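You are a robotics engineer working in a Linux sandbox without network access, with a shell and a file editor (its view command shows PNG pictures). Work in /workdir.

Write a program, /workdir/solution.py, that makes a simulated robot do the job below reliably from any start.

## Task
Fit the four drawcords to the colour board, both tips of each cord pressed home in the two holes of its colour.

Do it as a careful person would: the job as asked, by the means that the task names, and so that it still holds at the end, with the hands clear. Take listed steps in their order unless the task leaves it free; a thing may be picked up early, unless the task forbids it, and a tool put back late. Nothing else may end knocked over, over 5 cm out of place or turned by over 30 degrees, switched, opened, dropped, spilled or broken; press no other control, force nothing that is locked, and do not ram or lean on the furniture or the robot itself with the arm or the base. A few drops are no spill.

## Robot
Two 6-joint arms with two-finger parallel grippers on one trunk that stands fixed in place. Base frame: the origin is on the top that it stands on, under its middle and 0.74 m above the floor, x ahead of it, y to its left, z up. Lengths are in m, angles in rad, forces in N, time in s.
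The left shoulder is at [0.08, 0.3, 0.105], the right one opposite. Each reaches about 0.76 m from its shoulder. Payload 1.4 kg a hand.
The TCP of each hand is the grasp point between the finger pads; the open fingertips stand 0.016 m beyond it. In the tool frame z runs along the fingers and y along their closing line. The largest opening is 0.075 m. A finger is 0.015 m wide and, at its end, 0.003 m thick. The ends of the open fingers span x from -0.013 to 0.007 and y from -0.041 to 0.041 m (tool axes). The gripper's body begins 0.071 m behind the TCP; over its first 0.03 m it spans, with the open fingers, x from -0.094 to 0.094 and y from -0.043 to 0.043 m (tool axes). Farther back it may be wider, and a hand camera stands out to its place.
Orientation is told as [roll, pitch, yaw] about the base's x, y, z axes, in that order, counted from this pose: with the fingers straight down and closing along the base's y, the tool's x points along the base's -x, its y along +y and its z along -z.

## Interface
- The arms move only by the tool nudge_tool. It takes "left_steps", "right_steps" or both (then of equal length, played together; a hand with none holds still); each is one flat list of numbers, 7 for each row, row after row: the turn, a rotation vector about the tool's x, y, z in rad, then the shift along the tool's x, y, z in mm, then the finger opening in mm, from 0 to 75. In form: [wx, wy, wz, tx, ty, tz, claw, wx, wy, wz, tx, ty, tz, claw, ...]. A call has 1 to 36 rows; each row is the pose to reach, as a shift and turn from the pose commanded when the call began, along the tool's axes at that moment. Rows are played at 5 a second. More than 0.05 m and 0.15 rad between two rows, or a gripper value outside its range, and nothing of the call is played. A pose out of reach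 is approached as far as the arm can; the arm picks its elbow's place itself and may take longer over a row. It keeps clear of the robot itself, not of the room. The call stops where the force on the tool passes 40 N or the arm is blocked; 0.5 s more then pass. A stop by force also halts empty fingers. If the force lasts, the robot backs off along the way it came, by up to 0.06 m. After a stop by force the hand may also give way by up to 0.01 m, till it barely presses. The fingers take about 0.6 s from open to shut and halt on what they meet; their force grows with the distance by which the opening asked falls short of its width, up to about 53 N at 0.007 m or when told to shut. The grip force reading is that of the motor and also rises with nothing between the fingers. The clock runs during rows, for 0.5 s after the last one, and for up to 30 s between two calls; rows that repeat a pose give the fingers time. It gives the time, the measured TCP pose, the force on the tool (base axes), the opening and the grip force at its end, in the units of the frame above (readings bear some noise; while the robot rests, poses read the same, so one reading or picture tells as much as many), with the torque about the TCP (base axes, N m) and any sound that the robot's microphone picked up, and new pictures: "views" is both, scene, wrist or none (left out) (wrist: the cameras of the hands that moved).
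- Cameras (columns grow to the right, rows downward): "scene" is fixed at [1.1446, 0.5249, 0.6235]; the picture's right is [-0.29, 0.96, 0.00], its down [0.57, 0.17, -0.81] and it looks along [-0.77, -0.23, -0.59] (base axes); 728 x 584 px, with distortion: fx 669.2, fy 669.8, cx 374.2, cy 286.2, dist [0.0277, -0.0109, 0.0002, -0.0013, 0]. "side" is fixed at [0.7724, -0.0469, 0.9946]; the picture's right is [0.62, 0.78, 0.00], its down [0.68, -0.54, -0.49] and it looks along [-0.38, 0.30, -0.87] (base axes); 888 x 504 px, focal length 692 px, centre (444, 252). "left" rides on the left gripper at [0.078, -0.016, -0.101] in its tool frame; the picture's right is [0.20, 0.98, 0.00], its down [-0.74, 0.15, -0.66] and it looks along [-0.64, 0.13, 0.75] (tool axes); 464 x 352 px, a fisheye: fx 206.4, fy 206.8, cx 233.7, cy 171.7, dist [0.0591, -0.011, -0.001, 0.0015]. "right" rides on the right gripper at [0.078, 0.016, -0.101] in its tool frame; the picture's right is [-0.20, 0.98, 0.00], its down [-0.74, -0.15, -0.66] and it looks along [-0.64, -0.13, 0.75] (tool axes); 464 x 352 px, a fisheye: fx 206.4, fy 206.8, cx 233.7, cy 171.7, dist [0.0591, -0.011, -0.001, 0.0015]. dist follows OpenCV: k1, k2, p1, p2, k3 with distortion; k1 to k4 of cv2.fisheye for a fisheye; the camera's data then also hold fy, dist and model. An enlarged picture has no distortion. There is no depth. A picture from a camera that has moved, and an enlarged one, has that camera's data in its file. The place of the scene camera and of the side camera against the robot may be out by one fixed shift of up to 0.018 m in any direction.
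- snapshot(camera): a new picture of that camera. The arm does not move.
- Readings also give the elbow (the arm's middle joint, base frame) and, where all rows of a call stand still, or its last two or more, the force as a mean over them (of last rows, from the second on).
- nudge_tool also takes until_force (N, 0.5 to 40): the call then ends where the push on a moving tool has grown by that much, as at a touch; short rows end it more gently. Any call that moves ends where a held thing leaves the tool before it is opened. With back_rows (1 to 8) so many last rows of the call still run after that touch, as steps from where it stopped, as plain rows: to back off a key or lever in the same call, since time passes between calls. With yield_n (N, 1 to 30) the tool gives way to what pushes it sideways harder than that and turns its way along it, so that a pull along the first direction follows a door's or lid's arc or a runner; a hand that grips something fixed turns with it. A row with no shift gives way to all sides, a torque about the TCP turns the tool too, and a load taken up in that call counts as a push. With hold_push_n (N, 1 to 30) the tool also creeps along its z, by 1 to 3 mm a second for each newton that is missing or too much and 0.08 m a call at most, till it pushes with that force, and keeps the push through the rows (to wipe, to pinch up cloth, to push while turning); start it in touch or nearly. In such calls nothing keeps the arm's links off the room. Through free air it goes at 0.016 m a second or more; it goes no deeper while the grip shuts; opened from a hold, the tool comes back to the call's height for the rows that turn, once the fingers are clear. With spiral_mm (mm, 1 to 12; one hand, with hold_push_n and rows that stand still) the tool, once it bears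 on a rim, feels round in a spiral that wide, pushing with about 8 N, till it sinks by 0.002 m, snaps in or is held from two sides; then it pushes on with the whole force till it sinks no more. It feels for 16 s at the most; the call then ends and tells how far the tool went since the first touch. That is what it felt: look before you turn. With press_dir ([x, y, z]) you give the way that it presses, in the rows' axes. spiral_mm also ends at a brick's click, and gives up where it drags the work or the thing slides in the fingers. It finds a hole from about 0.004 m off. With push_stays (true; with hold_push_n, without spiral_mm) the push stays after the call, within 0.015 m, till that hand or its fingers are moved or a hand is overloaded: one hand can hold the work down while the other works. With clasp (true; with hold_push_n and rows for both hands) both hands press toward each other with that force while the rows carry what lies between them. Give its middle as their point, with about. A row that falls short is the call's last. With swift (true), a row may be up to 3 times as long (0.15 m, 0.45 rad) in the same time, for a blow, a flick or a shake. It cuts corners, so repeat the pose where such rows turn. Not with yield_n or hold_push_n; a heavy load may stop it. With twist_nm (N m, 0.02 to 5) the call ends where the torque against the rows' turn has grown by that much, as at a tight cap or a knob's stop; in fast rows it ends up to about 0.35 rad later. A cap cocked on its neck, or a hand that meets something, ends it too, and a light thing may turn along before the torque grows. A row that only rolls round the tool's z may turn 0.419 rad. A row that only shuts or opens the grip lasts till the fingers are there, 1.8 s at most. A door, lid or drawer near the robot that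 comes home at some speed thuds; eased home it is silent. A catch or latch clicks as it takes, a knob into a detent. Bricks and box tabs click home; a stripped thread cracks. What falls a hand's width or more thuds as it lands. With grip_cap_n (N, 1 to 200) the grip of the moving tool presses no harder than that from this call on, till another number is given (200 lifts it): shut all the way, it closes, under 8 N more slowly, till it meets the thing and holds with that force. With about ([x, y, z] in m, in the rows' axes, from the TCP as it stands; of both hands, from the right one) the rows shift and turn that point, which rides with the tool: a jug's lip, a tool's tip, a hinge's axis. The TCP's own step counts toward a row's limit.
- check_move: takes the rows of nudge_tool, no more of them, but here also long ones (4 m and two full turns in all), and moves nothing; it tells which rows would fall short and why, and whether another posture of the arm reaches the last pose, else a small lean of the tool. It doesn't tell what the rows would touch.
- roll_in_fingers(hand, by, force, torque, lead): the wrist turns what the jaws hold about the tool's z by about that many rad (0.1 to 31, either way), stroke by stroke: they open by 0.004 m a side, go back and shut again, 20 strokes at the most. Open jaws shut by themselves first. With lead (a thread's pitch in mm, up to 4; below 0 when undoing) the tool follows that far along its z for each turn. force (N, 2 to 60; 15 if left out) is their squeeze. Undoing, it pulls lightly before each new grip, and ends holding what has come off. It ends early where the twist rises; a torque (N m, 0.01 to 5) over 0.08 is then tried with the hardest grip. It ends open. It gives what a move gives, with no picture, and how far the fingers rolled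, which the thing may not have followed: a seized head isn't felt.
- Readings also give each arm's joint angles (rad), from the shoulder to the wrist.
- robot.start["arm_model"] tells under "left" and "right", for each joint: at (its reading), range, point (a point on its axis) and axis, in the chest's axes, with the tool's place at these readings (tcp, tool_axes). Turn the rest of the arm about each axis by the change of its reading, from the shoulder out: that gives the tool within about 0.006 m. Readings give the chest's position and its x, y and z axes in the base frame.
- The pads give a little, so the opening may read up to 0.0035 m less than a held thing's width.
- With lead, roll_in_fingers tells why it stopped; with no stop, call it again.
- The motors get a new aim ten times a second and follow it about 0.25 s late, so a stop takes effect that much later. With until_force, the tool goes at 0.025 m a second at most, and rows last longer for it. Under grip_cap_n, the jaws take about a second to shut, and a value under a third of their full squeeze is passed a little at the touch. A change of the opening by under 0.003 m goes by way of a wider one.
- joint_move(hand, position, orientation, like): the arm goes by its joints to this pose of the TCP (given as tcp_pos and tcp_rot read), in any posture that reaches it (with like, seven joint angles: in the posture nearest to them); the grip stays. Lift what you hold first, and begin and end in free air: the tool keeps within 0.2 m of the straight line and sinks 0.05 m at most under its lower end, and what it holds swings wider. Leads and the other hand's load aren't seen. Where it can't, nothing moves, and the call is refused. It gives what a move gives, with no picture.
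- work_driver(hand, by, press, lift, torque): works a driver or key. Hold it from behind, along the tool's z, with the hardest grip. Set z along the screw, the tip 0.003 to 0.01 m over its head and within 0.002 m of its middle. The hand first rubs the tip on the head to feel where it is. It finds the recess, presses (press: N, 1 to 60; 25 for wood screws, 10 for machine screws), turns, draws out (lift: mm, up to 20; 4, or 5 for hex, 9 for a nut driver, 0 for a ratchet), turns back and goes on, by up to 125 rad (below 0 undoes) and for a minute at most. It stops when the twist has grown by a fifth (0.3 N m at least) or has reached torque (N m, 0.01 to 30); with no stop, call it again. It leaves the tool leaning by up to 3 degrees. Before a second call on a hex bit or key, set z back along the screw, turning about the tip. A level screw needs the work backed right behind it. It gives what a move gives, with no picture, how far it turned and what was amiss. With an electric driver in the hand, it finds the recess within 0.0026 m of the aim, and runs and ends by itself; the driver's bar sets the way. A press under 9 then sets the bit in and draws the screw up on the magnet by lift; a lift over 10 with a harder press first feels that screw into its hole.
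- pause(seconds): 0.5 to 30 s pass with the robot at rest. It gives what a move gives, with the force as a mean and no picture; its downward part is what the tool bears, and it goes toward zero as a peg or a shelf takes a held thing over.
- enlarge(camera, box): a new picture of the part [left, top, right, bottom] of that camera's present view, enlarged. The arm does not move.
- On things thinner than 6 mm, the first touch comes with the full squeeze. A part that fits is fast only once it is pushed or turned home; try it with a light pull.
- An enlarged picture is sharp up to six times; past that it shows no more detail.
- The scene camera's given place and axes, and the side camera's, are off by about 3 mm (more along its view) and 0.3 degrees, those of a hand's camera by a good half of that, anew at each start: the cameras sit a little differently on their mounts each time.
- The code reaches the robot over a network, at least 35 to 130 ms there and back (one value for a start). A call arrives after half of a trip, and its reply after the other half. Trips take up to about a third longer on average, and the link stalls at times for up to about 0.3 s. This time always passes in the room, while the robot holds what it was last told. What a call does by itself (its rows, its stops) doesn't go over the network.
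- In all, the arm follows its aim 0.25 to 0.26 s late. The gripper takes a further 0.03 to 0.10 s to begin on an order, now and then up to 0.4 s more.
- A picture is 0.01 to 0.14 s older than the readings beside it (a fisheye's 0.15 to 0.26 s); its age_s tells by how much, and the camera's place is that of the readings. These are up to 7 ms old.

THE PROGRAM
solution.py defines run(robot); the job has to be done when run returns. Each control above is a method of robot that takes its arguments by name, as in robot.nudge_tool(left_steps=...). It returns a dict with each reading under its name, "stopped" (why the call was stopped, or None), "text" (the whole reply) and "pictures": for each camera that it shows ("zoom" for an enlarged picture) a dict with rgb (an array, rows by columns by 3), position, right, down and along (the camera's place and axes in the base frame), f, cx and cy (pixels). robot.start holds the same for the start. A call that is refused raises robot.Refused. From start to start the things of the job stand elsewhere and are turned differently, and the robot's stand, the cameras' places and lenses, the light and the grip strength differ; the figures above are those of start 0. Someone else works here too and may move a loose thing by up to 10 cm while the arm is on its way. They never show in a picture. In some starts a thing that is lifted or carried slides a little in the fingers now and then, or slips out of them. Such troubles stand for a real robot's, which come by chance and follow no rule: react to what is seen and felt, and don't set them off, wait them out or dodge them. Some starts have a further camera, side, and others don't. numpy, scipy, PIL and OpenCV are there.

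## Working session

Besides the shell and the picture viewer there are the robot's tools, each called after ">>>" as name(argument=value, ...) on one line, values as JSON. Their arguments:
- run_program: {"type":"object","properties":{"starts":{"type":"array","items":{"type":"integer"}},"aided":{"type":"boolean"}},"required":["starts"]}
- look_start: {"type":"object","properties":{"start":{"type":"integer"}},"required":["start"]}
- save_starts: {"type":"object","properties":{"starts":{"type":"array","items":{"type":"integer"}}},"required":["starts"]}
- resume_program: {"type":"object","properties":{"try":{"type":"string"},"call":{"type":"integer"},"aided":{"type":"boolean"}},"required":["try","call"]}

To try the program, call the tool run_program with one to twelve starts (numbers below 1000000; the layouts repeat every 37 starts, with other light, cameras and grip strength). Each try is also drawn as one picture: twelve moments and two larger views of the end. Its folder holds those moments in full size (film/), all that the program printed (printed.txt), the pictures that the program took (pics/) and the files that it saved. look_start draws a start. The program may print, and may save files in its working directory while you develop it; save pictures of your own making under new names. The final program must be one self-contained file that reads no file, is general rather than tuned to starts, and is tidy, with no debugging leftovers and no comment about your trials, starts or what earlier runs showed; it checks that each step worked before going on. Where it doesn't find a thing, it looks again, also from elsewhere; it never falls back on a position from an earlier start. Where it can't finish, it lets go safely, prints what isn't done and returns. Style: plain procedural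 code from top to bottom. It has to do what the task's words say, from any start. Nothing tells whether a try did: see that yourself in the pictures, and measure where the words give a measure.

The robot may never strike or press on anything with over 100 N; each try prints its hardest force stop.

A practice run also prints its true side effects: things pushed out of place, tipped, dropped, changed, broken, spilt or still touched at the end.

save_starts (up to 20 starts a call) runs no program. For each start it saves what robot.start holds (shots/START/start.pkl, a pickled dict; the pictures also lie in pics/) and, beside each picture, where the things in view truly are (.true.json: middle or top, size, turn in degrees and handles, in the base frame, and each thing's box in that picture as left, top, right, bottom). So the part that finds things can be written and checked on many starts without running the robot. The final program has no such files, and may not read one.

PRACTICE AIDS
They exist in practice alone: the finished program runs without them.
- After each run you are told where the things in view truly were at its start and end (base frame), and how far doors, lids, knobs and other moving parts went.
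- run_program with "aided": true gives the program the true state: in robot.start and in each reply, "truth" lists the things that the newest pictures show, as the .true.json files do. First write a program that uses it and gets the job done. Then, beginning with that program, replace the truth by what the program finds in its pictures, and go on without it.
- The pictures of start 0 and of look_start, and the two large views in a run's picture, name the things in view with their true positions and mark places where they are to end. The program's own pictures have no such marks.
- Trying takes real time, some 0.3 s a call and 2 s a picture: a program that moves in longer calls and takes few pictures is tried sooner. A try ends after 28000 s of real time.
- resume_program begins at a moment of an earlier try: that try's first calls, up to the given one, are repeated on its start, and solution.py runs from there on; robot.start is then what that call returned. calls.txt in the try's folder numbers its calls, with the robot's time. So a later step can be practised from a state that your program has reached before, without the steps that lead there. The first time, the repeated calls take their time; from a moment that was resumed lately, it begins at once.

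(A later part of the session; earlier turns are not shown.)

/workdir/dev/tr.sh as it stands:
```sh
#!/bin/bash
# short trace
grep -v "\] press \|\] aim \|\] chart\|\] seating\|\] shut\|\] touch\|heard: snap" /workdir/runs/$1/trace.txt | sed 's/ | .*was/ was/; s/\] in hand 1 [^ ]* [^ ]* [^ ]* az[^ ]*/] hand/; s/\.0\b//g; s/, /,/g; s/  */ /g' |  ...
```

>>> run_program(starts=[0,2,7,11,21,26], aided=true)

```text
start 0: the program ran to its end; ended at 872 s after 620 calls; force stops 0; side effects: none; picture: runs/022_start0/film.png
truly, at the start (base frame, m): green drawcord middle [0.575, 0.359, 0.003]; green cord tip middle [0.593, 0.276, 0.006], turned 60.0 degrees; green cord tip middle [0.614, 0.313, 0.006], turned 60.0 degrees; red drawcord middle [0.31, 0.123, 0.003]; red cord tip middle [0.349, 0.049, 0.006], turned 43.0 degrees; red cord tip middle [0.38, 0.077, 0.006], turned 43.0 degrees; blue drawcord middle [0.674, 0.5, 0.003]; blue cord tip middle [0.695, 0.419, 0.006], turned 29.0 degrees; blue cord tip middle [0.732, 0.44, 0.006], turned 29.0 degrees; orange drawcord middle [0.426, 0.201, 0.003]; orange cord tip middle [0.49, 0.183, 0.006], turned 60.0 degrees; orange cord tip middle [0.511, 0.219, 0.006], turned 60.0 degrees; mailer right front ear middle [0.107, -0.21, 0.002], turned to -0.0 degrees (shut 90.0, open 0.0); label middle [0.168, 0.023, 0.075], turned 45.0 degrees; label feeder middle [0.141, 0.05, 0.038], turned 45.0 degrees; mailer right inner wall middle [0.098, -0.1, 0.002], turned to 0.0 degrees (shut 90.0, open 0.0)
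truly, at the end (base frame, m): green drawcord middle [0.341, 0.509, 0.005]; green cord tip middle [0.422, 0.482, 0.006], turned 122.0 degrees; green cord tip middle [0.4, 0.535, 0.007], turned 132.0 degrees; red drawcord middle [0.401, 0.3, 0.087]; red cord tip middle [0.451, 0.291, 0.029], turned 154.0 degrees; red cord tip middle [0.388, 0.355, 0.029], turned -21.0 degrees; blue drawcord middle [0.456, 0.323, 0.065]; blue cord tip middle [0.486, 0.327, 0.029], turned -150.0 degrees; blue cord tip middle [0.423, 0.39, 0.029], turned -16.0 degrees; orange drawcord middle [0.54, 0.435, 0.069]; orange cord tip middle [0.611, 0.436, 0.008], turned -89.0 degrees; orange cord tip middle [0.521, 0.363, 0.033], turned -164.0 degrees; stock carton middle [0.27, 0.678, 0.06], turned 42.0 degrees; mailer right front ear middle [0.107, -0.21, 0.002], turned to -0.0 degrees (shut 90.0, open 0.0); mailer right inner wall middle [0.098, -0.1, 0.002], turned to 0.0 degrees (shut 90.0, open 0.0); mailer right wall top middle [0.076, -0.122, 0.002], turned to 0.0 degrees (shut 90.0, open 0.0)
truly, parts that move: mailer right front ear turns from 90 (shut) to 0 (open) degrees: -0 at the start, -0 to -0 on the way, -0 at the end; mailer right inner wall turns from 90 (shut) to 0 (open) degrees: 0 at the start, 0 to 0 on the way, 0 at the end; mailer right wall top turns from 90 (shut) to 0 (open) degrees: 0 at the start, 0 to 0 on the way, 0 at the end; mailer front wall turns from 90 (shut) to 0 (open) degrees: 0 at the start, 0 to 0 on the way, 0 at the end
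capped
calls 620 pictures 315 cpu 133 no side [2, 3, 4, 5, 6]

start 2: the program ran to its end; ended at 600 s after 378 calls; force stops 0; side effects: none; picture: runs/022_start2/film.png
truly, at the start (base frame, m): green drawcord middle [0.515, 0.487, 0.003]; green cord tip middle [0.573, 0.427, 0.006], turned 59.0 degrees; green cord tip middle [0.595, 0.463, 0.006], turned 59.0 degrees; red drawcord middle [0.305, 0.107, 0.003]; red cord tip middle [0.351, 0.037, 0.006], turned 49.0 degrees; red cord tip middle [0.379, 0.069, 0.006], turned 48.0 degrees; blue drawcord middle [0.635, 0.483, 0.003]; blue cord tip middle [0.705, 0.438, 0.006], turned 73.0 degrees; blue cord tip middle [0.718, 0.478, 0.006], turned 73.0 degrees; orange drawcord middle [0.375, 0.182, 0.003]; orange cord tip middle [0.452, 0.151, 0.006], turned 83.0 degrees; orange cord tip middle [0.457, 0.193, 0.006], turned 83.0 degrees; stock carton middle [0.272, 0.675, 0.06], turned 41.0 degrees; mailer right front ear middle [0.107, -0.21, 0.002], turned to -0.0 degrees (shut 90.0, open 0.0); mailer right inner wall middle [0.098, -0.1, 0.002], turned to 0.0 degrees (shut 90.0, open 0.0); mailer right wall top middle [0.076, -0.122, 0.002], turned to 0.0 degrees (shut 90.0, open 0.0)
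truly, at the end (base frame, m): green drawcord middle [0.382, 0.299, 0.106]; green cord tip middle [0.352, 0.32, 0.03], turned -19.0 degrees; green cord tip middle [0.416, 0.256, 0.029], turned 111.0 degrees; red drawcord middle [0.407, 0.328, 0.104]; red cord tip middle [0.387, 0.355, 0.029], turned -24.0 degrees; red cord tip middle [0.451, 0.292, 0.029], turned 116.0 degrees; blue drawcord middle [0.436, 0.357, 0.1]; blue cord tip middle [0.423, 0.391, 0.029], turned -16.0 degrees; blue cord tip middle [0.487, 0.327, 0.029], turned 112.0 degrees; orange drawcord middle [0.465, 0.372, 0.061]; orange cord tip middle [0.458, 0.426, 0.03], turned -9.0 degrees; orange cord tip middle [0.522, 0.363, 0.029], turned 95.0 degrees; mailer right front ear middle [0.107, -0.21, 0.002], turned to -0.0 degrees (shut 90.0, open 0.0); stock carton middle [0.272, 0.675, 0.06], turned 41.0 degrees; mailer right inner wall middle [0.098, -0.1, 0.002], turned to 0.0 degrees (shut 90.0, open 0.0); mailer right wall top middle [0.076, -0.122, 0.002], turned to 0.0 degrees (shut 90.0, open 0.0)
truly, parts that move: mailer right front ear turns from 90 (shut) to 0 (open) degrees: -0 at the start, -0 to -0 on the way, -0 at the end; mailer right inner wall turns from 90 (shut) to 0 (open) degrees: 0 at the start, 0 to 0 on the way, 0 at the end; mailer right wall top turns from 90 (shut) to 0 (open) degrees: 0 at the start, 0 to 0 on the way, 0 at the end; mailer front wall turns from 90 (shut) to 0 (open) degrees: 0 at the start, 0 to 0 on the way, 0 at the end
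Done: all four cords are fitted.
calls 378 pictures 153 cpu 65 no side [0, 1, 2, 3, 4, 5, 6, 7]

start 7: the program ran to its end; ended at 936 s after 588 calls; force stops 0; side effects: none; picture: runs/022_start7/film.png
truly, at the start (base frame, m): green drawcord middle [0.479, 0.493, 0.003]; green cord tip middle [0.545, 0.442, 0.006], turned 67.0 degrees; green cord tip middle [0.562, 0.481, 0.006], turned 67.0 degrees; red drawcord middle [0.396, 0.133, 0.003]; red cord tip middle [0.411, 0.051, 0.006], turned 25.0 degrees; red cord tip middle [0.449, 0.069, 0.006], turned 25.0 degrees; blue drawcord middle [0.53, 0.57, 0.003]; blue cord tip middle [0.597, 0.52, 0.006], turned 68.0 degrees; blue cord tip middle [0.613, 0.559, 0.006], turned 68.0 degrees; orange drawcord middle [0.372, 0.203, 0.004]; orange cord tip middle [0.44, 0.163, 0.006], turned 65.0 degrees; orange cord tip middle [0.458, 0.201, 0.006], turned 65.0 degrees; stock carton middle [0.272, 0.675, 0.06], turned 41.0 degrees; mailer right front ear middle [0.107, -0.21, 0.002], turned to -0.0 degrees (shut 90.0, open 0.0); mailer right inner wall middle [0.098, -0.1, 0.002], turned to 0.0 degrees (shut 90.0, open 0.0); mailer right wall top middle [0.076, -0.122, 0.002], turned to 0.0 degrees (shut 90.0, open 0.0)
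truly, at the end (base frame, m): green drawcord middle [0.368, 0.268, 0.092]; green cord tip middle [0.416, 0.256, 0.029], turned 134.0 degrees; green cord tip middle [0.352, 0.32, 0.029], turned -25.0 degrees; red drawcord middle [0.396, 0.288, 0.072]; red cord tip middle [0.387, 0.355, 0.029], turned -24.0 degrees; red cord tip middle [0.451, 0.292, 0.029], turned -56.0 degrees; blue drawcord middle [0.42, 0.368, 0.079]; blue cord tip middle [0.423, 0.39, 0.029], turned -14.0 degrees; blue cord tip middle [0.487, 0.327, 0.029], turned 93.0 degrees; orange drawcord middle [0.482, 0.397, 0.103]; orange cord tip middle [0.458, 0.426, 0.029], turned -9.0 degrees; orange cord tip middle [0.522, 0.363, 0.029], turned 119.0 degrees; mailer right front ear middle [0.107, -0.21, 0.002], turned to -0.0 degrees (shut 90.0, open 0.0); stock carton middle [0.272, 0.675, 0.06], turned 41.0 degrees; mailer right inner wall middle [0.098, -0.1, 0.002], turned to 0.0 degrees (shut 90.0, open 0.0); mailer right wall top middle [0.076, -0.122, 0.002], turned to 0.0 degrees (shut 90.0, open 0.0)
truly, parts that move: mailer right front ear turns from 90 (shut) to 0 (open) degrees: -0 at the start, -0 to -0 on the way, -0 at the end; mailer right inner wall turns from 90 (shut) to 0 (open) degrees: 0 at the start, 0 to 0 on the way, 0 at the end; mailer right wall top turns from 90 (shut) to 0 (open) degrees: 0 at the start, 0 to 0 on the way, 0 at the end; mailer front wall turns from 90 (shut) to 0 (open) degrees: 0 at the start, 0 to 0 on the way, 0 at the end
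Done: all four cords are fitted.
calls 588 pictures 264 cpu 122 no side [0, 1, 2, 3, 4, 5, 6, 7]

start 11: the program ran to its end; ended at 832 s after 549 calls; force stops 0; side effects: none; picture: runs/022_start11/film.png
truly, at the start (base frame, m): green drawcord middle [0.542, 0.471, 0.003]; green cord tip middle [0.611, 0.424, 0.006], turned 69.0 degrees; green cord tip middle [0.626, 0.463, 0.006], turned 69.0 degrees; red drawcord middle [0.286, 0.108, 0.003]; red cord tip middle [0.325, 0.032, 0.006], turned 42.0 degrees; red cord tip middle [0.363, 0.072, 0.006], turned 50.0 degrees; blue drawcord middle [0.546, 0.585, 0.003]; blue cord tip middle [0.594, 0.516, 0.006], turned 49.0 degrees; blue cord tip middle [0.621, 0.547, 0.006], turned 49.0 degrees; orange drawcord middle [0.373, 0.165, 0.003]; orange cord tip middle [0.447, 0.125, 0.006], turned 76.0 degrees; orange cord tip middle [0.456, 0.162, 0.006], turned 73.0 degrees; stock carton middle [0.272, 0.675, 0.06], turned 41.0 degrees; mailer right front ear middle [0.107, -0.21, 0.002], turned to -0.0 degrees (shut 90.0, open 0.0); mailer right inner wall middle [0.098, -0.1, 0.002], turned to 0.0 degrees (shut 90.0, open 0.0); mailer right wall top middle [0.076, -0.122, 0.002], turned to 0.0 degrees (shut 90.0, open 0.0)
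truly, at the end (base frame, m): green drawcord middle [0.371, 0.292, 0.103]; green cord tip middle [0.352, 0.32, 0.029], turned -24.0 degrees; green cord tip middle [0.416, 0.256, 0.029], turned 100.0 degrees; red drawcord middle [0.42, 0.336, 0.105]; red cord tip middle [0.388, 0.355, 0.029], turned -24.0 degrees; red cord tip middle [0.451, 0.291, 0.029], turned 137.0 degrees; blue drawcord middle [0.444, 0.361, 0.104]; blue cord tip middle [0.423, 0.391, 0.03], turned -16.0 degrees; blue cord tip middle [0.487, 0.327, 0.029], turned -9.0 degrees; orange drawcord middle [0.471, 0.394, 0.103]; orange cord tip middle [0.458, 0.426, 0.029], turned -10.0 degrees; orange cord tip middle [0.522, 0.363, 0.029], turned 133.0 degrees; stock carton middle [0.272, 0.675, 0.06], turned 41.0 degrees; mailer right front ear middle [0.107, -0.21, 0.002], turned to -0.0 degrees (shut 90.0, open 0.0); mailer right inner wall middle [0.098, -0.1, 0.002], turned to 0.0 degrees (shut 90.0, open 0.0); mailer right wall top middle [0.076, -0.122, 0.002], turned to 0.0 degrees (shut 90.0, open 0.0)
truly, parts that move: mailer right front ear turns from 90 (shut) to 0 (open) degrees: -0 at the start, -0 to -0 on the way, -0 at the end; mailer right inner wall turns from 90 (shut) to 0 (open) degrees: 0 at the start, 0 to 0 on the way, 0 at the end; mailer right wall top turns from 90 (shut) to 0 (open) degrees: 0 at the start, 0 to 0 on the way, 0 at the end; mailer front wall turns from 90 (shut) to 0 (open) degrees: 0 at the start, 0 to 0 on the way, 0 at the end
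Done: all four cords are fitted.
calls 549 pictures 258 cpu 123 no side [0, 1, 2, 3, 4, 5, 6, 7]

start 21: the program ran to its end; ended at 960 s after 620 calls; force stops 0; side effects: none; picture: runs/022_start21/film.png
truly, at the start (base frame, m): green drawcord middle [0.544, 0.527, 0.003]; green cord tip middle [0.575, 0.449, 0.006], turned 36.0 degrees; green cord tip middle [0.609, 0.474, 0.006], turned 36.0 degrees; red drawcord middle [0.35, 0.094, 0.003]; red cord tip middle [0.357, 0.011, 0.006], turned 19.0 degrees; red cord tip middle [0.397, 0.024, 0.006], turned 19.0 degrees; blue drawcord middle [0.596, 0.368, 0.003]; blue cord tip middle [0.663, 0.312, 0.006], turned 79.0 degrees; blue cord tip middle [0.671, 0.353, 0.006], turned 79.0 degrees; orange drawcord middle [0.371, 0.214, 0.003]; orange cord tip middle [0.429, 0.162, 0.006], turned 53.0 degrees; orange cord tip middle [0.455, 0.195, 0.006], turned 53.0 degrees; stock carton middle [0.272, 0.675, 0.06], turned 41.0 degrees; mailer right front ear middle [0.107, -0.21, 0.002], turned to -0.0 degrees (shut 90.0, open 0.0); mailer right inner wall middle [0.098, -0.1, 0.002], turned to 0.0 degrees (shut 90.0, open 0.0); mailer right wall top middle [0.076, -0.122, 0.002], turned to 0.0 degrees (shut 90.0, open 0.0)
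truly, at the end (base frame, m): green drawcord middle [0.371, 0.292, 0.103]; green cord tip middle [0.352, 0.32, 0.029], turned -24.0 degrees; green cord tip middle [0.416, 0.256, 0.029], turned 101.0 degrees; red drawcord middle [0.406, 0.328, 0.104]; red cord tip middle [0.387, 0.355, 0.029], turned -26.0 degrees; red cord tip middle [0.451, 0.291, 0.029], turned 110.0 degrees; blue drawcord middle [0.43, 0.345, 0.083]; blue cord tip middle [0.423, 0.39, 0.029], turned -17.0 degrees; blue cord tip middle [0.487, 0.327, 0.029], turned 110.0 degrees; orange drawcord middle [0.466, 0.377, 0.055]; orange cord tip middle [0.458, 0.426, 0.029], turned -126.0 degrees; orange cord tip middle [0.522, 0.362, 0.029], turned -30.0 degrees; mailer right front ear middle [0.107, -0.21, 0.002], turned to -0.0 degrees (shut 90.0, open 0.0); stock carton middle [0.272, 0.675, 0.06], turned 41.0 degrees; mailer right inner wall middle [0.098, -0.1, 0.002], turned to 0.0 degrees (shut 90.0, open 0.0); mailer right wall top middle [0.076, -0.122, 0.002], turned to 0.0 degrees (shut 90.0, open 0.0)
truly, parts that move: mailer right front ear turns from 90 (shut) to 0 (open) degrees: -0 at the start, -0 to -0 on the way, -0 at the end; mailer right inner wall turns from 90 (shut) to 0 (open) degrees: 0 at the start, 0 to 0 on the way, 0 at the end; mailer right wall top turns from 90 (shut) to 0 (open) degrees: 0 at the start, 0 to 0 on the way, 0 at the end; mailer front wall turns from 90 (shut) to 0 (open) degrees: 0 at the start, 0 to 0 on the way, 0 at the end
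capped
calls 620 pictures 265 cpu 122 no side [1, 3, 4, 5, 7]

start 26: the program ran to its end; ended at 799 s after 547 calls; force stops 0; side effects: none; picture: runs/022_start26/film.png
truly, at the start (base frame, m): green drawcord middle [0.525, 0.49, 0.003]; green cord tip middle [0.581, 0.428, 0.006], turned 57.0 degrees; green cord tip middle [0.604, 0.464, 0.006], turned 57.0 degrees; red drawcord middle [0.307, 0.079, 0.003]; red cord tip middle [0.346, 0.005, 0.006], turned 42.0 degrees; red cord tip middle [0.377, 0.033, 0.006], turned 42.0 degrees; blue drawcord middle [0.647, 0.421, 0.003]; blue cord tip middle [0.69, 0.346, 0.006], turned 69.0 degrees; blue cord tip middle [0.705, 0.385, 0.006], turned 69.0 degrees; orange drawcord middle [0.319, 0.251, 0.003]; orange cord tip middle [0.318, 0.168, 0.006], turned 13.0 degrees; orange cord tip middle [0.359, 0.177, 0.006], turned 13.0 degrees; mailer right front ear middle [0.107, -0.21, 0.002], turned to -0.0 degrees (shut 90.0, open 0.0); label middle [0.168, 0.023, 0.075], turned 45.0 degrees; label feeder middle [0.141, 0.05, 0.038], turned 45.0 degrees; mailer right inner wall middle [0.098, -0.1, 0.002], turned to 0.0 degrees (shut 90.0, open 0.0)
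truly, at the end (base frame, m): green drawcord middle [0.369, 0.268, 0.092]; green cord tip middle [0.416, 0.256, 0.029], turned 140.0 degrees; green cord tip middle [0.352, 0.32, 0.029], turned -30.0 degrees; red drawcord middle [0.409, 0.331, 0.104]; red cord tip middle [0.387, 0.355, 0.029], turned -24.0 degrees; red cord tip middle [0.451, 0.292, 0.029], turned 113.0 degrees; blue drawcord middle [0.427, 0.342, 0.057]; blue cord tip middle [0.486, 0.327, 0.029], turned 90.0 degrees; blue cord tip middle [0.423, 0.391, 0.029], turned -20.0 degrees; orange drawcord middle [0.491, 0.4, 0.108]; orange cord tip middle [0.459, 0.425, 0.029], turned -10.0 degrees; orange cord tip middle [0.521, 0.362, 0.029], turned -106.0 degrees; mailer right front ear middle [0.107, -0.21, 0.002], turned to -0.0 degrees (shut 90.0, open 0.0); label feeder middle [0.141, 0.05, 0.038], turned 45.0 degrees; label middle [0.168, 0.023, 0.075], turned 45.0 degrees; stock carton middle [0.272, 0.675, 0.06], turned 41.0 degrees
truly, parts that move: mailer right front ear turns from 90 (shut) to 0 (open) degrees: -0 at the start, -0 to -0 on the way, -0 at the end; mailer right inner wall turns from 90 (shut) to 0 (open) degrees: 0 at the start, 0 to 0 on the way, 0 at the end; mailer right wall top turns from 90 (shut) to 0 (open) degrees: 0 at the start, 0 to 0 on the way, 0 at the end; mailer front wall turns from 90 (shut) to 0 (open) degrees: 0 at the start, 0 to 0 on the way, 0 at the end
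Done: all four cords are fitted.
calls 547 pictures 271 cpu 114 side [0, 1, 2, 3, 4, 5, 6, 7]
```

```bash
cd /workdir; dev/tr.sh 022_start21 170 | grep -v "\] shapes\|\] down" | head -150
```

```text
[24 40s] survey 8 [2.8 3.5 1.5 3.8 1.5 2.5 2.9 1.7] [-0.3,-0.2,-11.3,-20.8,-12.1,25.5,25.5,1.7,2.6,1.4,4.2,-5.6,0.6,1.7,-2,-2.4,-0.6,-0.9,-3]
[25 40s] ===== orange
[32 44s] rough 2 o[-132,-120,6] az-80 tilt91 p[0.74] b0.01 e[-1,-1,0]/90 | o[-90,-114,6] az-82 tilt89 p[0.72] b0.01 e[-1,0,0]/90 
[33 44s] examine 5 o[-131,-121,7] az-86 tilt86 p[0.78] b0.02 e[0,-1,1]/90 | o[-87,-116,8] az-97 tilt76 p[0.79] b0.01 e[2,-2,2]/90 
[33 44s] take 0.006 slant 40 cost 0.11 [ 0.05 -0.76 -0.64] [-131.9,-105.1,14.7]
[37 50s] again 1 o[-131,-120,6] az-79 tilt94 p[0.77 0.55] b0.13 e[0,-1,0]/90 
[53 82s] hand tilt2 p[0.26 0.25] b0.12 e[-2,0,1]/4 was [-4.1,0,16.8] 44 now [-6,1.3,15.4] 46 -0 
[69 100s] hand tilt1 p[0.16 0.17] b0.14 e[-2,1,4]/3 was [-2.8,1.3,12.2] 46 now [-3.1,1,12.5] 45 0 
[92 138s] second 1 o[39,92,15] az39 tilt33 p[0.71 0.52 0.12 0.27] b0.22 e[-2,-2,0]/29 
[92 138s] take 0.006 slant 31 cost 0.45 [ 0.33 -0.18 -0.93] [33.2,92.4,28.7]
[97 151s] again 1 o[39,92,15] az45 tilt34 p[0.31 0.61] b0.20 e[-2,-1,0]/29 
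[111 182s] hand tilt1 p[0.49 0.39] b0.01 e[-1,-1,1]/2 was [-2.7,0,16.9] 33 now [-2.5,-0,17] 32 -0 
[129 203s] hand tilt1 p[0.49 0.38] b0.01 e[-1,-2,1]/1 was [-2.6,-0,17.2] 32 now [-2.6,-0,17.1] 32 0 
[138 218s] seated [6,7]
[149 228s] check 6 1 o[75,-45,29] az3 tilt1 p[0.39 0.62 0.44 0.41] b0.01 e[-1,-2,0]/2 
[149 228s] check 7 1 o[76,45,29] az53 tilt0 p[0.43 0.52 0.51 0.43] b0.01 e[0,-2,0]/1 
[149 228s] ===== blue
[156 234s] rough 2 b[139,-179,7] az-55 tilt95 p[0.66] b0.09 e[-1,-1,1]/90 | b[174,-156,7] az-54 tilt93 p[0.62] b0.10 e[-1,-1,1]/90 
[157 234s] examine 5 b[174,-156,6] az-55 tilt91 p[0.7] b0.09 e[-1,-1,0]/90 | b[139,-179,6] az-56 tilt91 p[0.7] b0.09 e[-1,-1,0]/90 
[157 234s] shift to [90.9,164,15.9] 60 cost 0.4
[157 234s] take 0.006 slant 50 cost 0.12 [ 0.36 -0.54 -0.77] [131.4,-167.6,15.9]
[162 244s] again 1 b[141,-180,8] az-56 tilt91 p[0.7 0.74] b0.09 e[0,-2,2]/90 
[181 278s] rough 2 b[93,260,6] az35 tilt88 p[0.79] b0.03 e[-1,-2,0]/90 | b[97,169,6] az10 tilt92 p[0.71] b0.05 e[-4,-2,0]/88 
[182 278s] examine 3 b[93,260,6] az34 tilt89 p[0.86] b0.01 e[-1,-3,0]/90 | b[107,241,24] az36 tilt87 p[0.84] b0.02 e[13,-21,18]/90 
[183 278s] examine 5 b[98,169,6] az11 tilt89 p[0.74] b0.06 e[-2,-2,0]/88 | b[106,243,22] az35 tilt88 p[0.85] b0.02 e[12,-20,16]/90 
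[183 278s] take 0.006 slant 40 cost 0.1 [ 0.75 0.14 -0.64] [82.5,166.6,14.7]
[187 285s] again 1 b[97,170,6] az12 tilt88 p[0.75 0.48] b0.16 e[-3,-1,0]/88 
[203 315s] hand tilt1 p[0.42 0.3 ] b0.13 e[-1,-1,1]/3 was [-2.8,0,17] 38 now [-3.3,0.4,16.6] 37 0 
[221 336s] hand tilt1 p[0.45 0.18] b0.20 e[-1,-1,0]/3 was [-3.4,0.4,16.8] 37 now [-4.1,-0.1,16.7] 38 0 
[240 361s] second 1 b[98,96,12] az80 tilt46 p[0.52 0.82 0.88 0.53] b0.14 e[-1,-3,0]/49 
[240 361s] take 0.006 slant 31 cost 0.06 [ 0.21 0.22 -0.95] [95.3,90.7,25.8]
[244 371s] again 1 b[98,98,11] az82 tilt45 p[0.58 0.47] b0.08 e[-1,-2,-1]/49 
[258 401s] hand tilt3 p[0.48 0.17] b0.12 e[-1,-2,1]/4 was [-3.6,0,15.2] 31 now [-5.3,0.5,13.7] 34 0 
[270 419s] seated [4,5,6,7]
[280 429s] check 4 1 b[26,-46,28] az-85 tilt1 p[0.48 0.49 0.49 0.53] b0.03 e[-1,-2,-1]/1 
[280 429s] check 5 1 b[25,45,28] az-61 tilt0 p[0.39 0.53 0.37 0.43] b0.01 e[-1,-2,-1]/1 
[280 429s] check 6 1 o[75,-45,29] az24 tilt1 p[0.37 0.6 0.5 0.4 ] b0.03 e[-1,-2,0]/1 
[280 429s] check 7 1 o[75,45,29] az119 tilt1 p[0.34 0.45 0.51 0.44] b0.01 e[-1,-2,0]/1 
[280 429s] ===== red
[287 436s] rough 2 r[-290,-176,6] az-122 tilt88 p[0.79] b0.00 e[-1,-1,0]/90 | r[-252,-195,7] az-119 tilt87 p[0.79] b0.00 e[0,-1,1]/90 
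[288 436s] examine 5 r[-287,-177,8] az-122 tilt86 p[0.84] b0.01 e[2,-2,2]/90 | r[-249,-195,8] az-125 tilt84 p[0.84] b0.01 e[2,-1,2]/90 
[288 436s] take 0.006 slant 40 cost 0.08 [-0.41 -0.65 -0.64] [-278.6,-164,15.2]
[292 442s] again 1 r[-289,-177,7] az-116 tilt89 p[0.84 0.67] b0.03 e[0,-2,1]/90 
[307 475s] hand tilt1 p[0.57 0.29] b0.02 e[-1,-1,0]/5 was [-5.1,0,17.8] 39 now [-4.7,0.1,18.5] 39 1 
[332 508s] second 1 r[40,94,15] az85 tilt35 p[0.73 0.92 0.88 0.53] b0.08 e[-1,-3,1]/34 
[332 508s] take 0.006 slant 30 cost 0.13 [ 0.01 0.09 -1. ] [39.3,90.6,29.7]
[337 522s] again 1 r[39,95,14] az84 tilt36 p[0.59 0.37] b0.06 e[-2,-2,0]/34 
[350 552s] hand tilt1 p[0.62 0.34] b0.04 e[-1,-2,0]/2 was [-3.6,0,20.2] 32 now [-2.9,0.5,20.7] 32 -0 
[368 574s] hand tilt1 p[0.62 0.29] b0.04 e[-1,-1,1]/2 was [-2.8,0.5,20.5] 32 now [-2.8,0.3,20.7] 32 -0 
[377 588s] seated [2,3,4,5,6,7]
[387 596s] check 2 1 r[-25,-45,29] az-15 tilt1 p[0.33 0.52 0.25 0.6 ] b0.02 e[-1,-1,0]/3 
[387 596s] check 3 1 r[-25,45,30] az-169 tilt1 p[0.34 0.42 0.47 0.57] b0.01 e[-1,-2,1]/2 
[387 596s] check 4 1 b[26,-46,28] az-40 tilt1 p[0.45 0.5 0.48 0.52] b0.03 e[-1,-2,-1]/1 
[387 596s] check 5 1 b[25,45,28] az-83 tilt0 p[0.4 0.3 0.38 0.42] b0.01 e[-1,-2,-1]/1 
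[387 596s] check 6 1 o[75,-45,30] az28 tilt1 p[0.36 0.61 0.52 0.4 ] b0.03 e[-1,-2,1]/1 
[387 596s] check 7 1 o[75,45,29] az123 tilt1 p[0.36 0.48 0.51 0.44] b0.01 e[-1,-2,0]/1 
[387 596s] ===== green
[394 605s] rough 2 g[174,-20,6] az-97 tilt90 p[0.69] b0.09 e[-1,-1,0]/90 | g[216,-28,6] az-98 tilt91 p[0.68] b0.08 e[-1,-2,0]/90 
[395 605s] examine 5 g[175,-21,7] az-103 tilt85 p[0.77] b0.04 e[0,-2,1]/90 | g[221,-32,14] az-141 tilt45 p[0.76] b0.05 e[4,-6,8]/90 
[395 605s] take 0.006 slant 40 cost 0.26 [-0.04 -0.77 -0.64] [177.7,-6.1,14.7]
[400 613s] again 1 g[176,-21,7] az-97 tilt93 p[0.77 0.59] b0.14 e[0,-1,1]/90 
[416 648s] hand tilt5 p[0.47 0.23] b0.08 e[-1,-2,1]/2 was [-3.6,0,17.4] 42 now [-4.3,-0.1,17] 38 -0 
[439 681s] second 1 g[-11,95,14] az89 tilt38 p[0.82 0.81 0.87 0.48] b0.13 e[-1,-3,1]/38 
[439 681s] take 0.006 slant 38 cost 0.11 [ 0. 0. -1.] [-10.6,90.8,30.2]
[443 691s] again 1 g[-11,96,14] az89 tilt38 p[0.55 0.71] b0.10 e[-1,-2,1]/38 
[457 722s] hand tilt2 p[0.55 0.19] b0.08 e[-1,-1,0]/2 was [-2.5,0,16.4] 38 now [-2.6,0.5,16.1] 36 1 
[469 741s] seated [0,1,2,3,4,5,6,7]
[479 751s] check 0 1 g[-77,-43,25] az-55 tilt0 p[0.38 0.4 0.39 0.52] b0.04 e[-3,0,-4]/1 
[479 751s] check 1 1 g[-75,45,29] az140 tilt1 p[0.54 0.4 0.07 0.58] b0.02 e[-1,-2,0]/1 
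[479 751s] check 2 1 r[-29,-43,26] az-13 tilt1 p[0.37 0.4 0.39 0.6 ] b0.02 e[-4,1,-3]/2 
[479 751s] check 3 1 r[-25,46,29] az172 tilt1 p[0.33 0.37 0.4 0.57] b0.01 e[-1,-1,0]/2 
[479 751s] check 4 1 b[25,-46,28] az129 tilt1 p[0.45 0.48 0.5 0.52] b0.04 e[-1,-2,-1]/1 
[479 751s] check 5 1 b[25,45,28] az-116 tilt1 p[0.39 0.32 0.39 0.42] b0.01 e[-1,-2,-1]/1 
[479 751s] check 6 1 o[74,-44,21] az-161 tilt1 p[0.42 0.4 0.39 0.36] b0.01 e[-2,0,-8]/1 
[479 751s] check 7 1 o[75,45,29] az114 tilt1 p[0.42 0.49 0.46 0.43] b0.01 e[-1,-2,0]/1 
[479 751s] ===== orange
[489 766s] second 0 [[76,47,29,1],[76,-43,29,1]]
[496 777s] rough 0 [[76,47,29,1],[76,-43,29,1]]
[504 782s] rough 0 [[76,47,29,1],[76,-43,29,1]]
[511 787s] rough 0 [[76,47,29,1],[76,-43,29,1]]
[513 793s] rough 0 [[76,47,29,1],[76,-43,29,1]]
[515 798s] rough 0 [[76,47,29,1],[76,-43,29,1]]
[518 808s] rough 0 [[76,47,29,1],[76,-43,29,1]]
[521 819s] rough 0 [[76,47,29,1],[76,-43,29,1]]
[523 825s] rough 2 o[75,-52,28] az101 tilt91 p[0.71] b0.01 e[-1,-8,-1]/1 | o[83,-95,6] az-84 tilt89 p[0.48] b0.01 e[7,-51,-23]/1 
[526 825s] examine 1 o[76,-48,34] az-77 tilt42 p[0.03 0.75] b0.25 e[0,-5,5]/1 
[530 832s] examine 1 o[75,-45,29] az-57 tilt2 p[0.77 0.42 0.56] b0.01 e[-1,-2,0]/1 
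[530 832s] take 0.006 slant 26 cost 0.34 [ 0.38 0.25 -0.89] [70.7,-48.1,43.9]
[534 838s] again 1 o[75,-45,29] az-51 tilt2 p[0.4 0.39] b0.01 e[-1,-1,0]/1 
 ! 539 848.1 None ['heard: pop']
[548 859s] hand tilt2 p[0.51 0.4 ] b0.02 e[-1,-2,0]/2 was [-0.8,0,13.7] 26 now [-0.1,0.1,13.8] 27 0 
[571 888s] check 1 1 g[-75,45,29] az104 tilt0 p[0.55 0.39 0.02 0.59] b0.02 e[-1,-2,0]/1 
[571 888s] check 3 1 r[-25,46,29] az178 tilt1 p[0.34 0.36 0.4 0.64] b0.01 e[-1,-1,0]/2 
[571 888s] check 4 1 b[25,-45,28] az115 tilt1 p[0.49 0.46 0.48 0.53] b0.04 e[-1,-2,-1]/1 
[571 888s] check 5 1 b[25,45,28] az-111 tilt1 p[0.46 0.32 0.38 0.46] b0.02 e[-1,-2,-1]/1 
[571 888s] check 6 1 o[74,-44,21] az-99 tilt1 p[0.41 0.41 0.39 0.39] b0.01 e[-2,0,-8]/2 
[571 888s] check 7 1 o[75,45,29] az57 tilt1 p[0.52 0.47 0.46 0.43] b0.02 e[-1,-2,0]/0 
[581 902s] second 0 [[76,47,29,0],[76,-43,29,2]]
[588 913s] rough 0 [[76,47,29,0],[76,-43,29,2]]
[596 918s] rough 0 [[76,47,29,0],[76,-43,29,2]]
[603 923s] rough 0 [[76,47,29,0],[76,-43,29,2]]
[605 930s] rough 0 [[76,47,29,0],[76,-43,29,2]]
[607 935s] rough 0 [[76,47,29,0],[76,-43,29,2]]
[610 940s] rough 0 [[76,47,29,0],[76,-43,29,2]]
[613 946s] rough 0 [[76,47,29,0],[76,-43,29,2]]
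[615 952s] rough 2 o[76,-54,28] az99 tilt90 p[0.55] b0.02 e[0,-10,-1]/2 | o[82,-94,6] az98 tilt90 p[0.58] b0.00 e[6,-50,-23]/2 
[618 952s] examine 1 o[75,-45,29] az-11 tilt1 p[0.4 0.72] b0.02 e[-1,-2,0]/2 
[618 952s] take 0.006 slant 35 cost 0.56 [-0.18 -0.56 -0.81] [76.7,-38.8,43.1]
```

View /workdir/runs/022_start2/film.png

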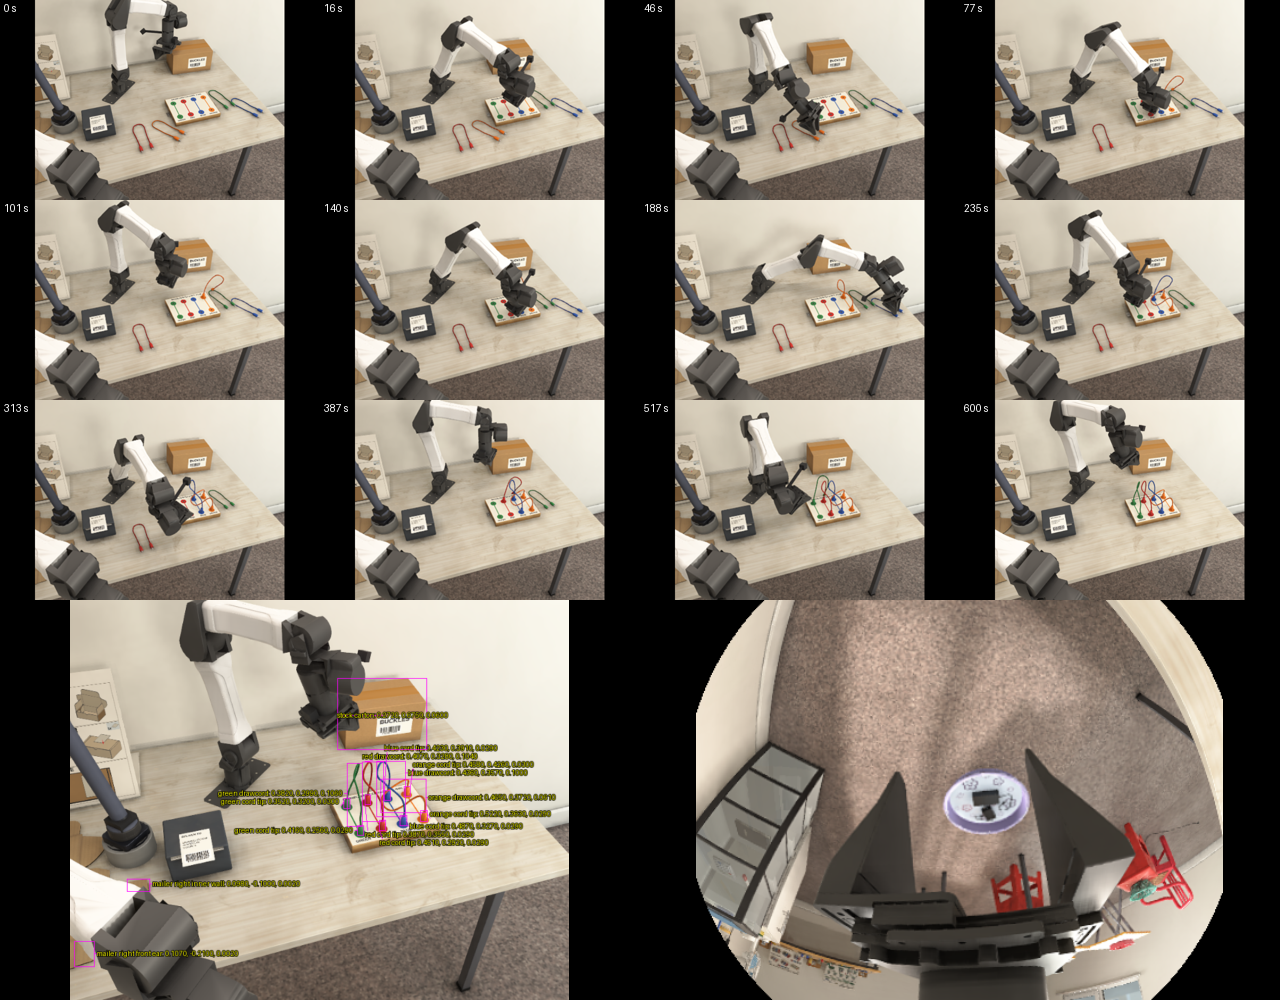

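```bash
cd /workdir; dev/tr.sh 022_start0 150 | grep -v "\] shapes\|\] down\|\] check\|\] hand\|\] examine" | head -150
```

```text
[22 36s] survey 9 [2.6 2.8 1.3 1.9 1.2 4.3 3. 2.4 1. ] [-0.5,1.8,-18.1,-71.9,-7.7,80.1,27.2,-3.3,1.4,2.9,2.4,-6.4,-0.2,0.9,-1.1,-3.9,-0.7,-0.7,-3.6]
[23 36s] ===== orange
[30 40s] rough 2 o[-33,-138,7] az-80 tilt84 p[0.74] b0.01 e[0,-1,1]/90 | o[-73,-149,7] az-73 tilt88 p[0.7] b0.01 e[0,-2,1]/90 
[31 40s] take 0.006 slant 40 cost 0.08 [ 0.15 -0.75 -0.64] [-76.8,-133.5,14.7]
[35 46s] again 1 o[-74,-149,6] az-74 tilt93 p[0.73 0.55] b0.11 e[-1,-1,0]/90 
[109 150s] second 1 o[86,96,12] az119 tilt48 p[0.61 0.88 0.68 0.57] b0.08 e[-1,-2,1]/50 
[109 150s] take 0.006 slant 65 cost 1.08 [-0.11 -0.36 -0.93] [88.5,97.6,24]
[114 165s] again 1 o[86,97,12] az119 tilt48 p[0.58 0.85] b0.08 e[-1,-2,1]/50 
[135 206s] second 1 o[160,107,13] az21 tilt44 p[0.85 0.88 0.91 0.84] b0.02 e[-1,-3,1]/45 
[135 206s] take 0.006 slant 33 cost 0.06 [ 0.24 -0.06 -0.97] [154.9,106.5,26.8]
[139 217s] again 1 o[160,108,12] az22 tilt44 p[0.85 0.75] b0.03 e[-2,-2,0]/45 
[164 262s] seated [6,7]
[174 270s] ===== blue
[181 276s] rough 2 b[279,-138,6] az-107 tilt88 p[0.78] b0.04 e[-1,-1,0]/90 | b[239,-127,7] az-111 tilt83 p[0.79] b0.05 e[0,-2,1]/90 
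[182 276s] shift to [192.2,114.9,14.7] 58 cost 0.71
[182 276s] take 0.002 slant -140 cost 0.36 [ 0.65 -0.4 -0.64] [294.9,0.1,14.7]
[201 317s] rough 2 b[127,222,6] az118 tilt92 p[0.77] b0.04 e[-1,-3,-1]/94 | b[173,237,6] az117 tilt88 p[0.76] b0.06 e[-1,-3,0]/93 
[202 317s] shift to [-34.3,144.5,16.4] -117 cost 0.7
[202 317s] take 0.002 slant -125 cost 0.3 [ 0.42 0.39 -0.82] [207.8,106.5,16.4]
 ! 209 342.9 None ['heard: pop']
[231 371s] rough 3 b[-171,142,9] az-32 tilt59 p[0.69] b0.03 e[-61,29,-71]/2 | b[-208,180,9] az-27 tilt62 p[0.63] b0.02 e[-98,67,-71]/2 
[233 371s] shift to [-105.7,164.1,17.3] 87 cost 1.3
[233 371s] take 0.006 slant 95 cost 0 [-0.07 0.05 -1. ] [-181.6,147.9,17.3]
[237 377s] again 1 b[-181,147,7] az-36 tilt91 p[-1. -1.] b1.00 e[-51,10,0]/97 
[244 380s] rough 3 b[-176,158,6] az148 tilt91 p[0.5] b0.02 e[-73,58,-77]/13 | b[-160,143,8] az-41 tilt76 p[0.54] b0.02 e[-56,43,-75]/13 
 ! 247 385.3 None ["left hand out of reach,approached as far as the arm can: row 9 (row 9: the arm would meet the robot's body; short by 0.008 m and 0
[251 386s] take 0.006 slant 35 cost 0.31 [-0.14 -0.5 -0.85] [-175.4,120.2,20.4]
[255 391s] again 1 b[-177,110,8] az-89 tilt65 p[-1. -1.] b1.00 e[-62,67,0]/77 
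[262 395s] rough 3 b[-203,152,10] az-43 tilt55 p[0.69] b0.02 e[-99,56,-68]/12 | b[-216,161,7] az-38 tilt84 p[0.56] b0.03 e[-111,65,-71]/12 
[264 395s] shift to [-104.7,165.4,16.8] 86 cost 1.41
[264 395s] take 0.006 slant 105 cost 0.03 [-0.21 0.15 -0.97] [-212.4,164,16.8]
[268 400s] again 1 b[-242,181,14] az-34 tilt94 p[-0.01 0. ] b0.01 e[-102,34,6]/75 
[275 404s] rough 1 b[-159,138,7] az-55 tilt80 p[0.51] b0.03 e[-59,32,-77]/10 
[281 409s] take 0.006 slant 34 cost 0.23 [-0.15 -0.57 -0.81] [-151,101.6,19]
[285 413s] again 1 b[-149,93,8] az-94 tilt73 p[-0.3 -1. ] b1.00 e[-35,62,-3]/53 
[292 417s] rough 2 b[-215,166,6] az-37 tilt90 p[0.52] b0.04 e[-114,69,-73]/12 | b[-201,156,10] az-41 tilt58 p[0.56] b0.02 e[-100,59,-69]/12 
[294 417s] shift to [-133.4,137.4,16.4] 92 cost 3.78
[294 417s] take 0.006 slant 120 cost 0.16 [-0.4 0.3 -0.87] [-210.7,165.2,16.4]
[298 424s] again 1 b[-209,147,6] az-42 tilt89 p[-0. -0.08] b0.08 e[-53,-1,-1]/96 
[305 428s] rough 0 [[-97,95,83,14],[-41,61,102,26]]
[312 433s] rough 4 b[-262,-6,9] az-49 tilt64 p[0.67] b0.03 e[-84,0,-68]/14 | b[-281,36,10] az-41 tilt56 p[0.6] b0.02 e[-104,42,-67]/14 
[318 438s] shift to [170.5,183.6,16.8] 57 cost 0.91
[318 438s] take 0.002 slant 110 cost 0.41 [ 0.34 0.01 -0.94] [-147.8,-41.9,16.8]
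[327 454s] rough 2 b[-196,152,10] az-39 tilt55 p[0.63] b0.02 e[-100,59,-73]/15 | b[-209,161,8] az-36 tilt80 p[0.55] b0.03 e[-113,68,-75]/15 
[333 459s] shift to [-105.7,164.1,16.7] 109 cost 1.3
[333 459s] take 0.006 slant 90 cost 0 [-0.05 0.07 -1. ] [-170.7,135.5,16.7]
[337 465s] again 1 b[-174,153,6] az-41 tilt87 p[-0.38 -0.6 ] b0.65 e[2,92,0]/90 
[344 468s] rough 0 [[-99,89,84,15],[-39,55,106,28]]
[351 473s] rough 4 b[-264,-11,9] az-58 tilt60 p[0.65] b0.02 e[-86,-4,-69]/14 | b[-284,36,10] az-40 tilt58 p[0.63] b0.02 e[-107,43,-68]/14 
[357 478s] shift to [43.2,209.2,16.7] 78 cost 0.98
[357 478s] take 0.006 slant 87 cost 0 [ 0. 0. -1.] [-209.5,15.2,16.7]
[361 485s] again 1 b[-207,-8,12] az-64 tilt83 p[-0.31 -0.51] b0.51 e[-2,33,5]/91 
[368 489s] rough 3 b[-219,169,7] az143 tilt95 p[0.49] b0.03 e[-121,78,-75]/14 | b[-165,132,8] az-62 tilt64 p[0.5] b0.02 e[-67,42,-74]/14 
[370 489s] shift to [-135.1,151.3,17.6] 79 cost 1.67
[370 489s] take 0.006 slant 107 cost 0.29 [-0.3 0.07 -0.95] [-211,161.9,17.6]
[374 495s] again 1 b[-233,181,6] az-35 tilt90 p[-0. 0.] b0.00 e[-88,56,-1]/94 
[381 498s] rough 2 b[-61,106,7] az-117 tilt81 p[0.68] b0.05 e[-1,-1,0]/92 | b[-132,145,7] az-86 tilt96 p[0.54] b0.12 e[-1,-1,1]/90 
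[386 498s] take 0.006 slant 40 cost 0.25 [-0.28 -0.71 -0.64] [-55.7,120.7,14.7]
[390 507s] again 1 b[-61,107,7] az-103 tilt93 p[0.73 0.8 ] b0.04 e[-1,-1,0]/92 
[428 570s] second 1 b[15,126,9] az7 tilt64 p[0.92 0.84 0.75 0.63] b0.12 e[-1,-2,1]/65 
[428 570s] take 0.006 slant 34 cost 0.03 [ 0.5 0.06 -0.87] [5.1,125,20.4]
[432 580s] again 1 b[14,127,8] az8 tilt63 p[0.7 0.64] b0.07 e[-2,-2,0]/65 
[454 620s] seated [4,5,6]
[464 629s] ===== red
[471 636s] rough 2 r[-227,-146,6] az-95 tilt87 p[0.76] b0.01 e[-1,-1,0]/90 | r[-269,-143,6] az-94 tilt91 p[0.7] b0.00 e[-2,-1,0]/90 
[472 636s] take 0.006 slant 40 cost 0.08 [-0.15 -0.75 -0.64] [-220.6,-131.3,15.2]
[476 643s] again 1 r[-227,-145,6] az-96 tilt89 p[0.81 0.69] b0.02 e[-1,-1,0]/90 
[512 700s] second 1 r[-24,102,17] az25 tilt10 p[0.81 0.78 0.82 0.82] b0.01 e[-1,-2,1]/10 
[512 700s] take 0.006 slant 25 cost 0.2 [-0.12 -0.29 -0.95] [-22.9,104.5,32.2]
[517 713s] again 1 r[-24,103,16] az20 tilt10 p[0.84 0.73] b0.02 e[-1,-1,0]/10 
[574 803s] seated [2,3,4,5,6]
[584 815s] ===== green
[591 823s] rough 2 g[64,-154,7] az-72 tilt94 p[0.64] b0.10 e[-1,0,1]/90 | g[105,-144,6] az-74 tilt92 p[0.62] b0.14 e[-2,-1,0]/90 
[596 828s] shift to [92.2,164.4,16.8] 77 cost 0.38
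[596 828s] take 0.006 slant 57 cost 0.09 [ 0.16 -0.55 -0.82] [103.7,-132.3,16.8]
[600 836s] again 1 g[107,-145,8] az-73 tilt92 p[0.72 0.72] b0.07 e[0,-2,2]/90 
[617 866s] rough 1 g[108,164,7] az-7 tilt86 p[0.62] b0.11 e[-4,-1,0]/78 
[618 866s] take 0.006 slant 40 cost 0.08 [ 0.76 -0.08 -0.64] [94.3,165.6,14.7]
```

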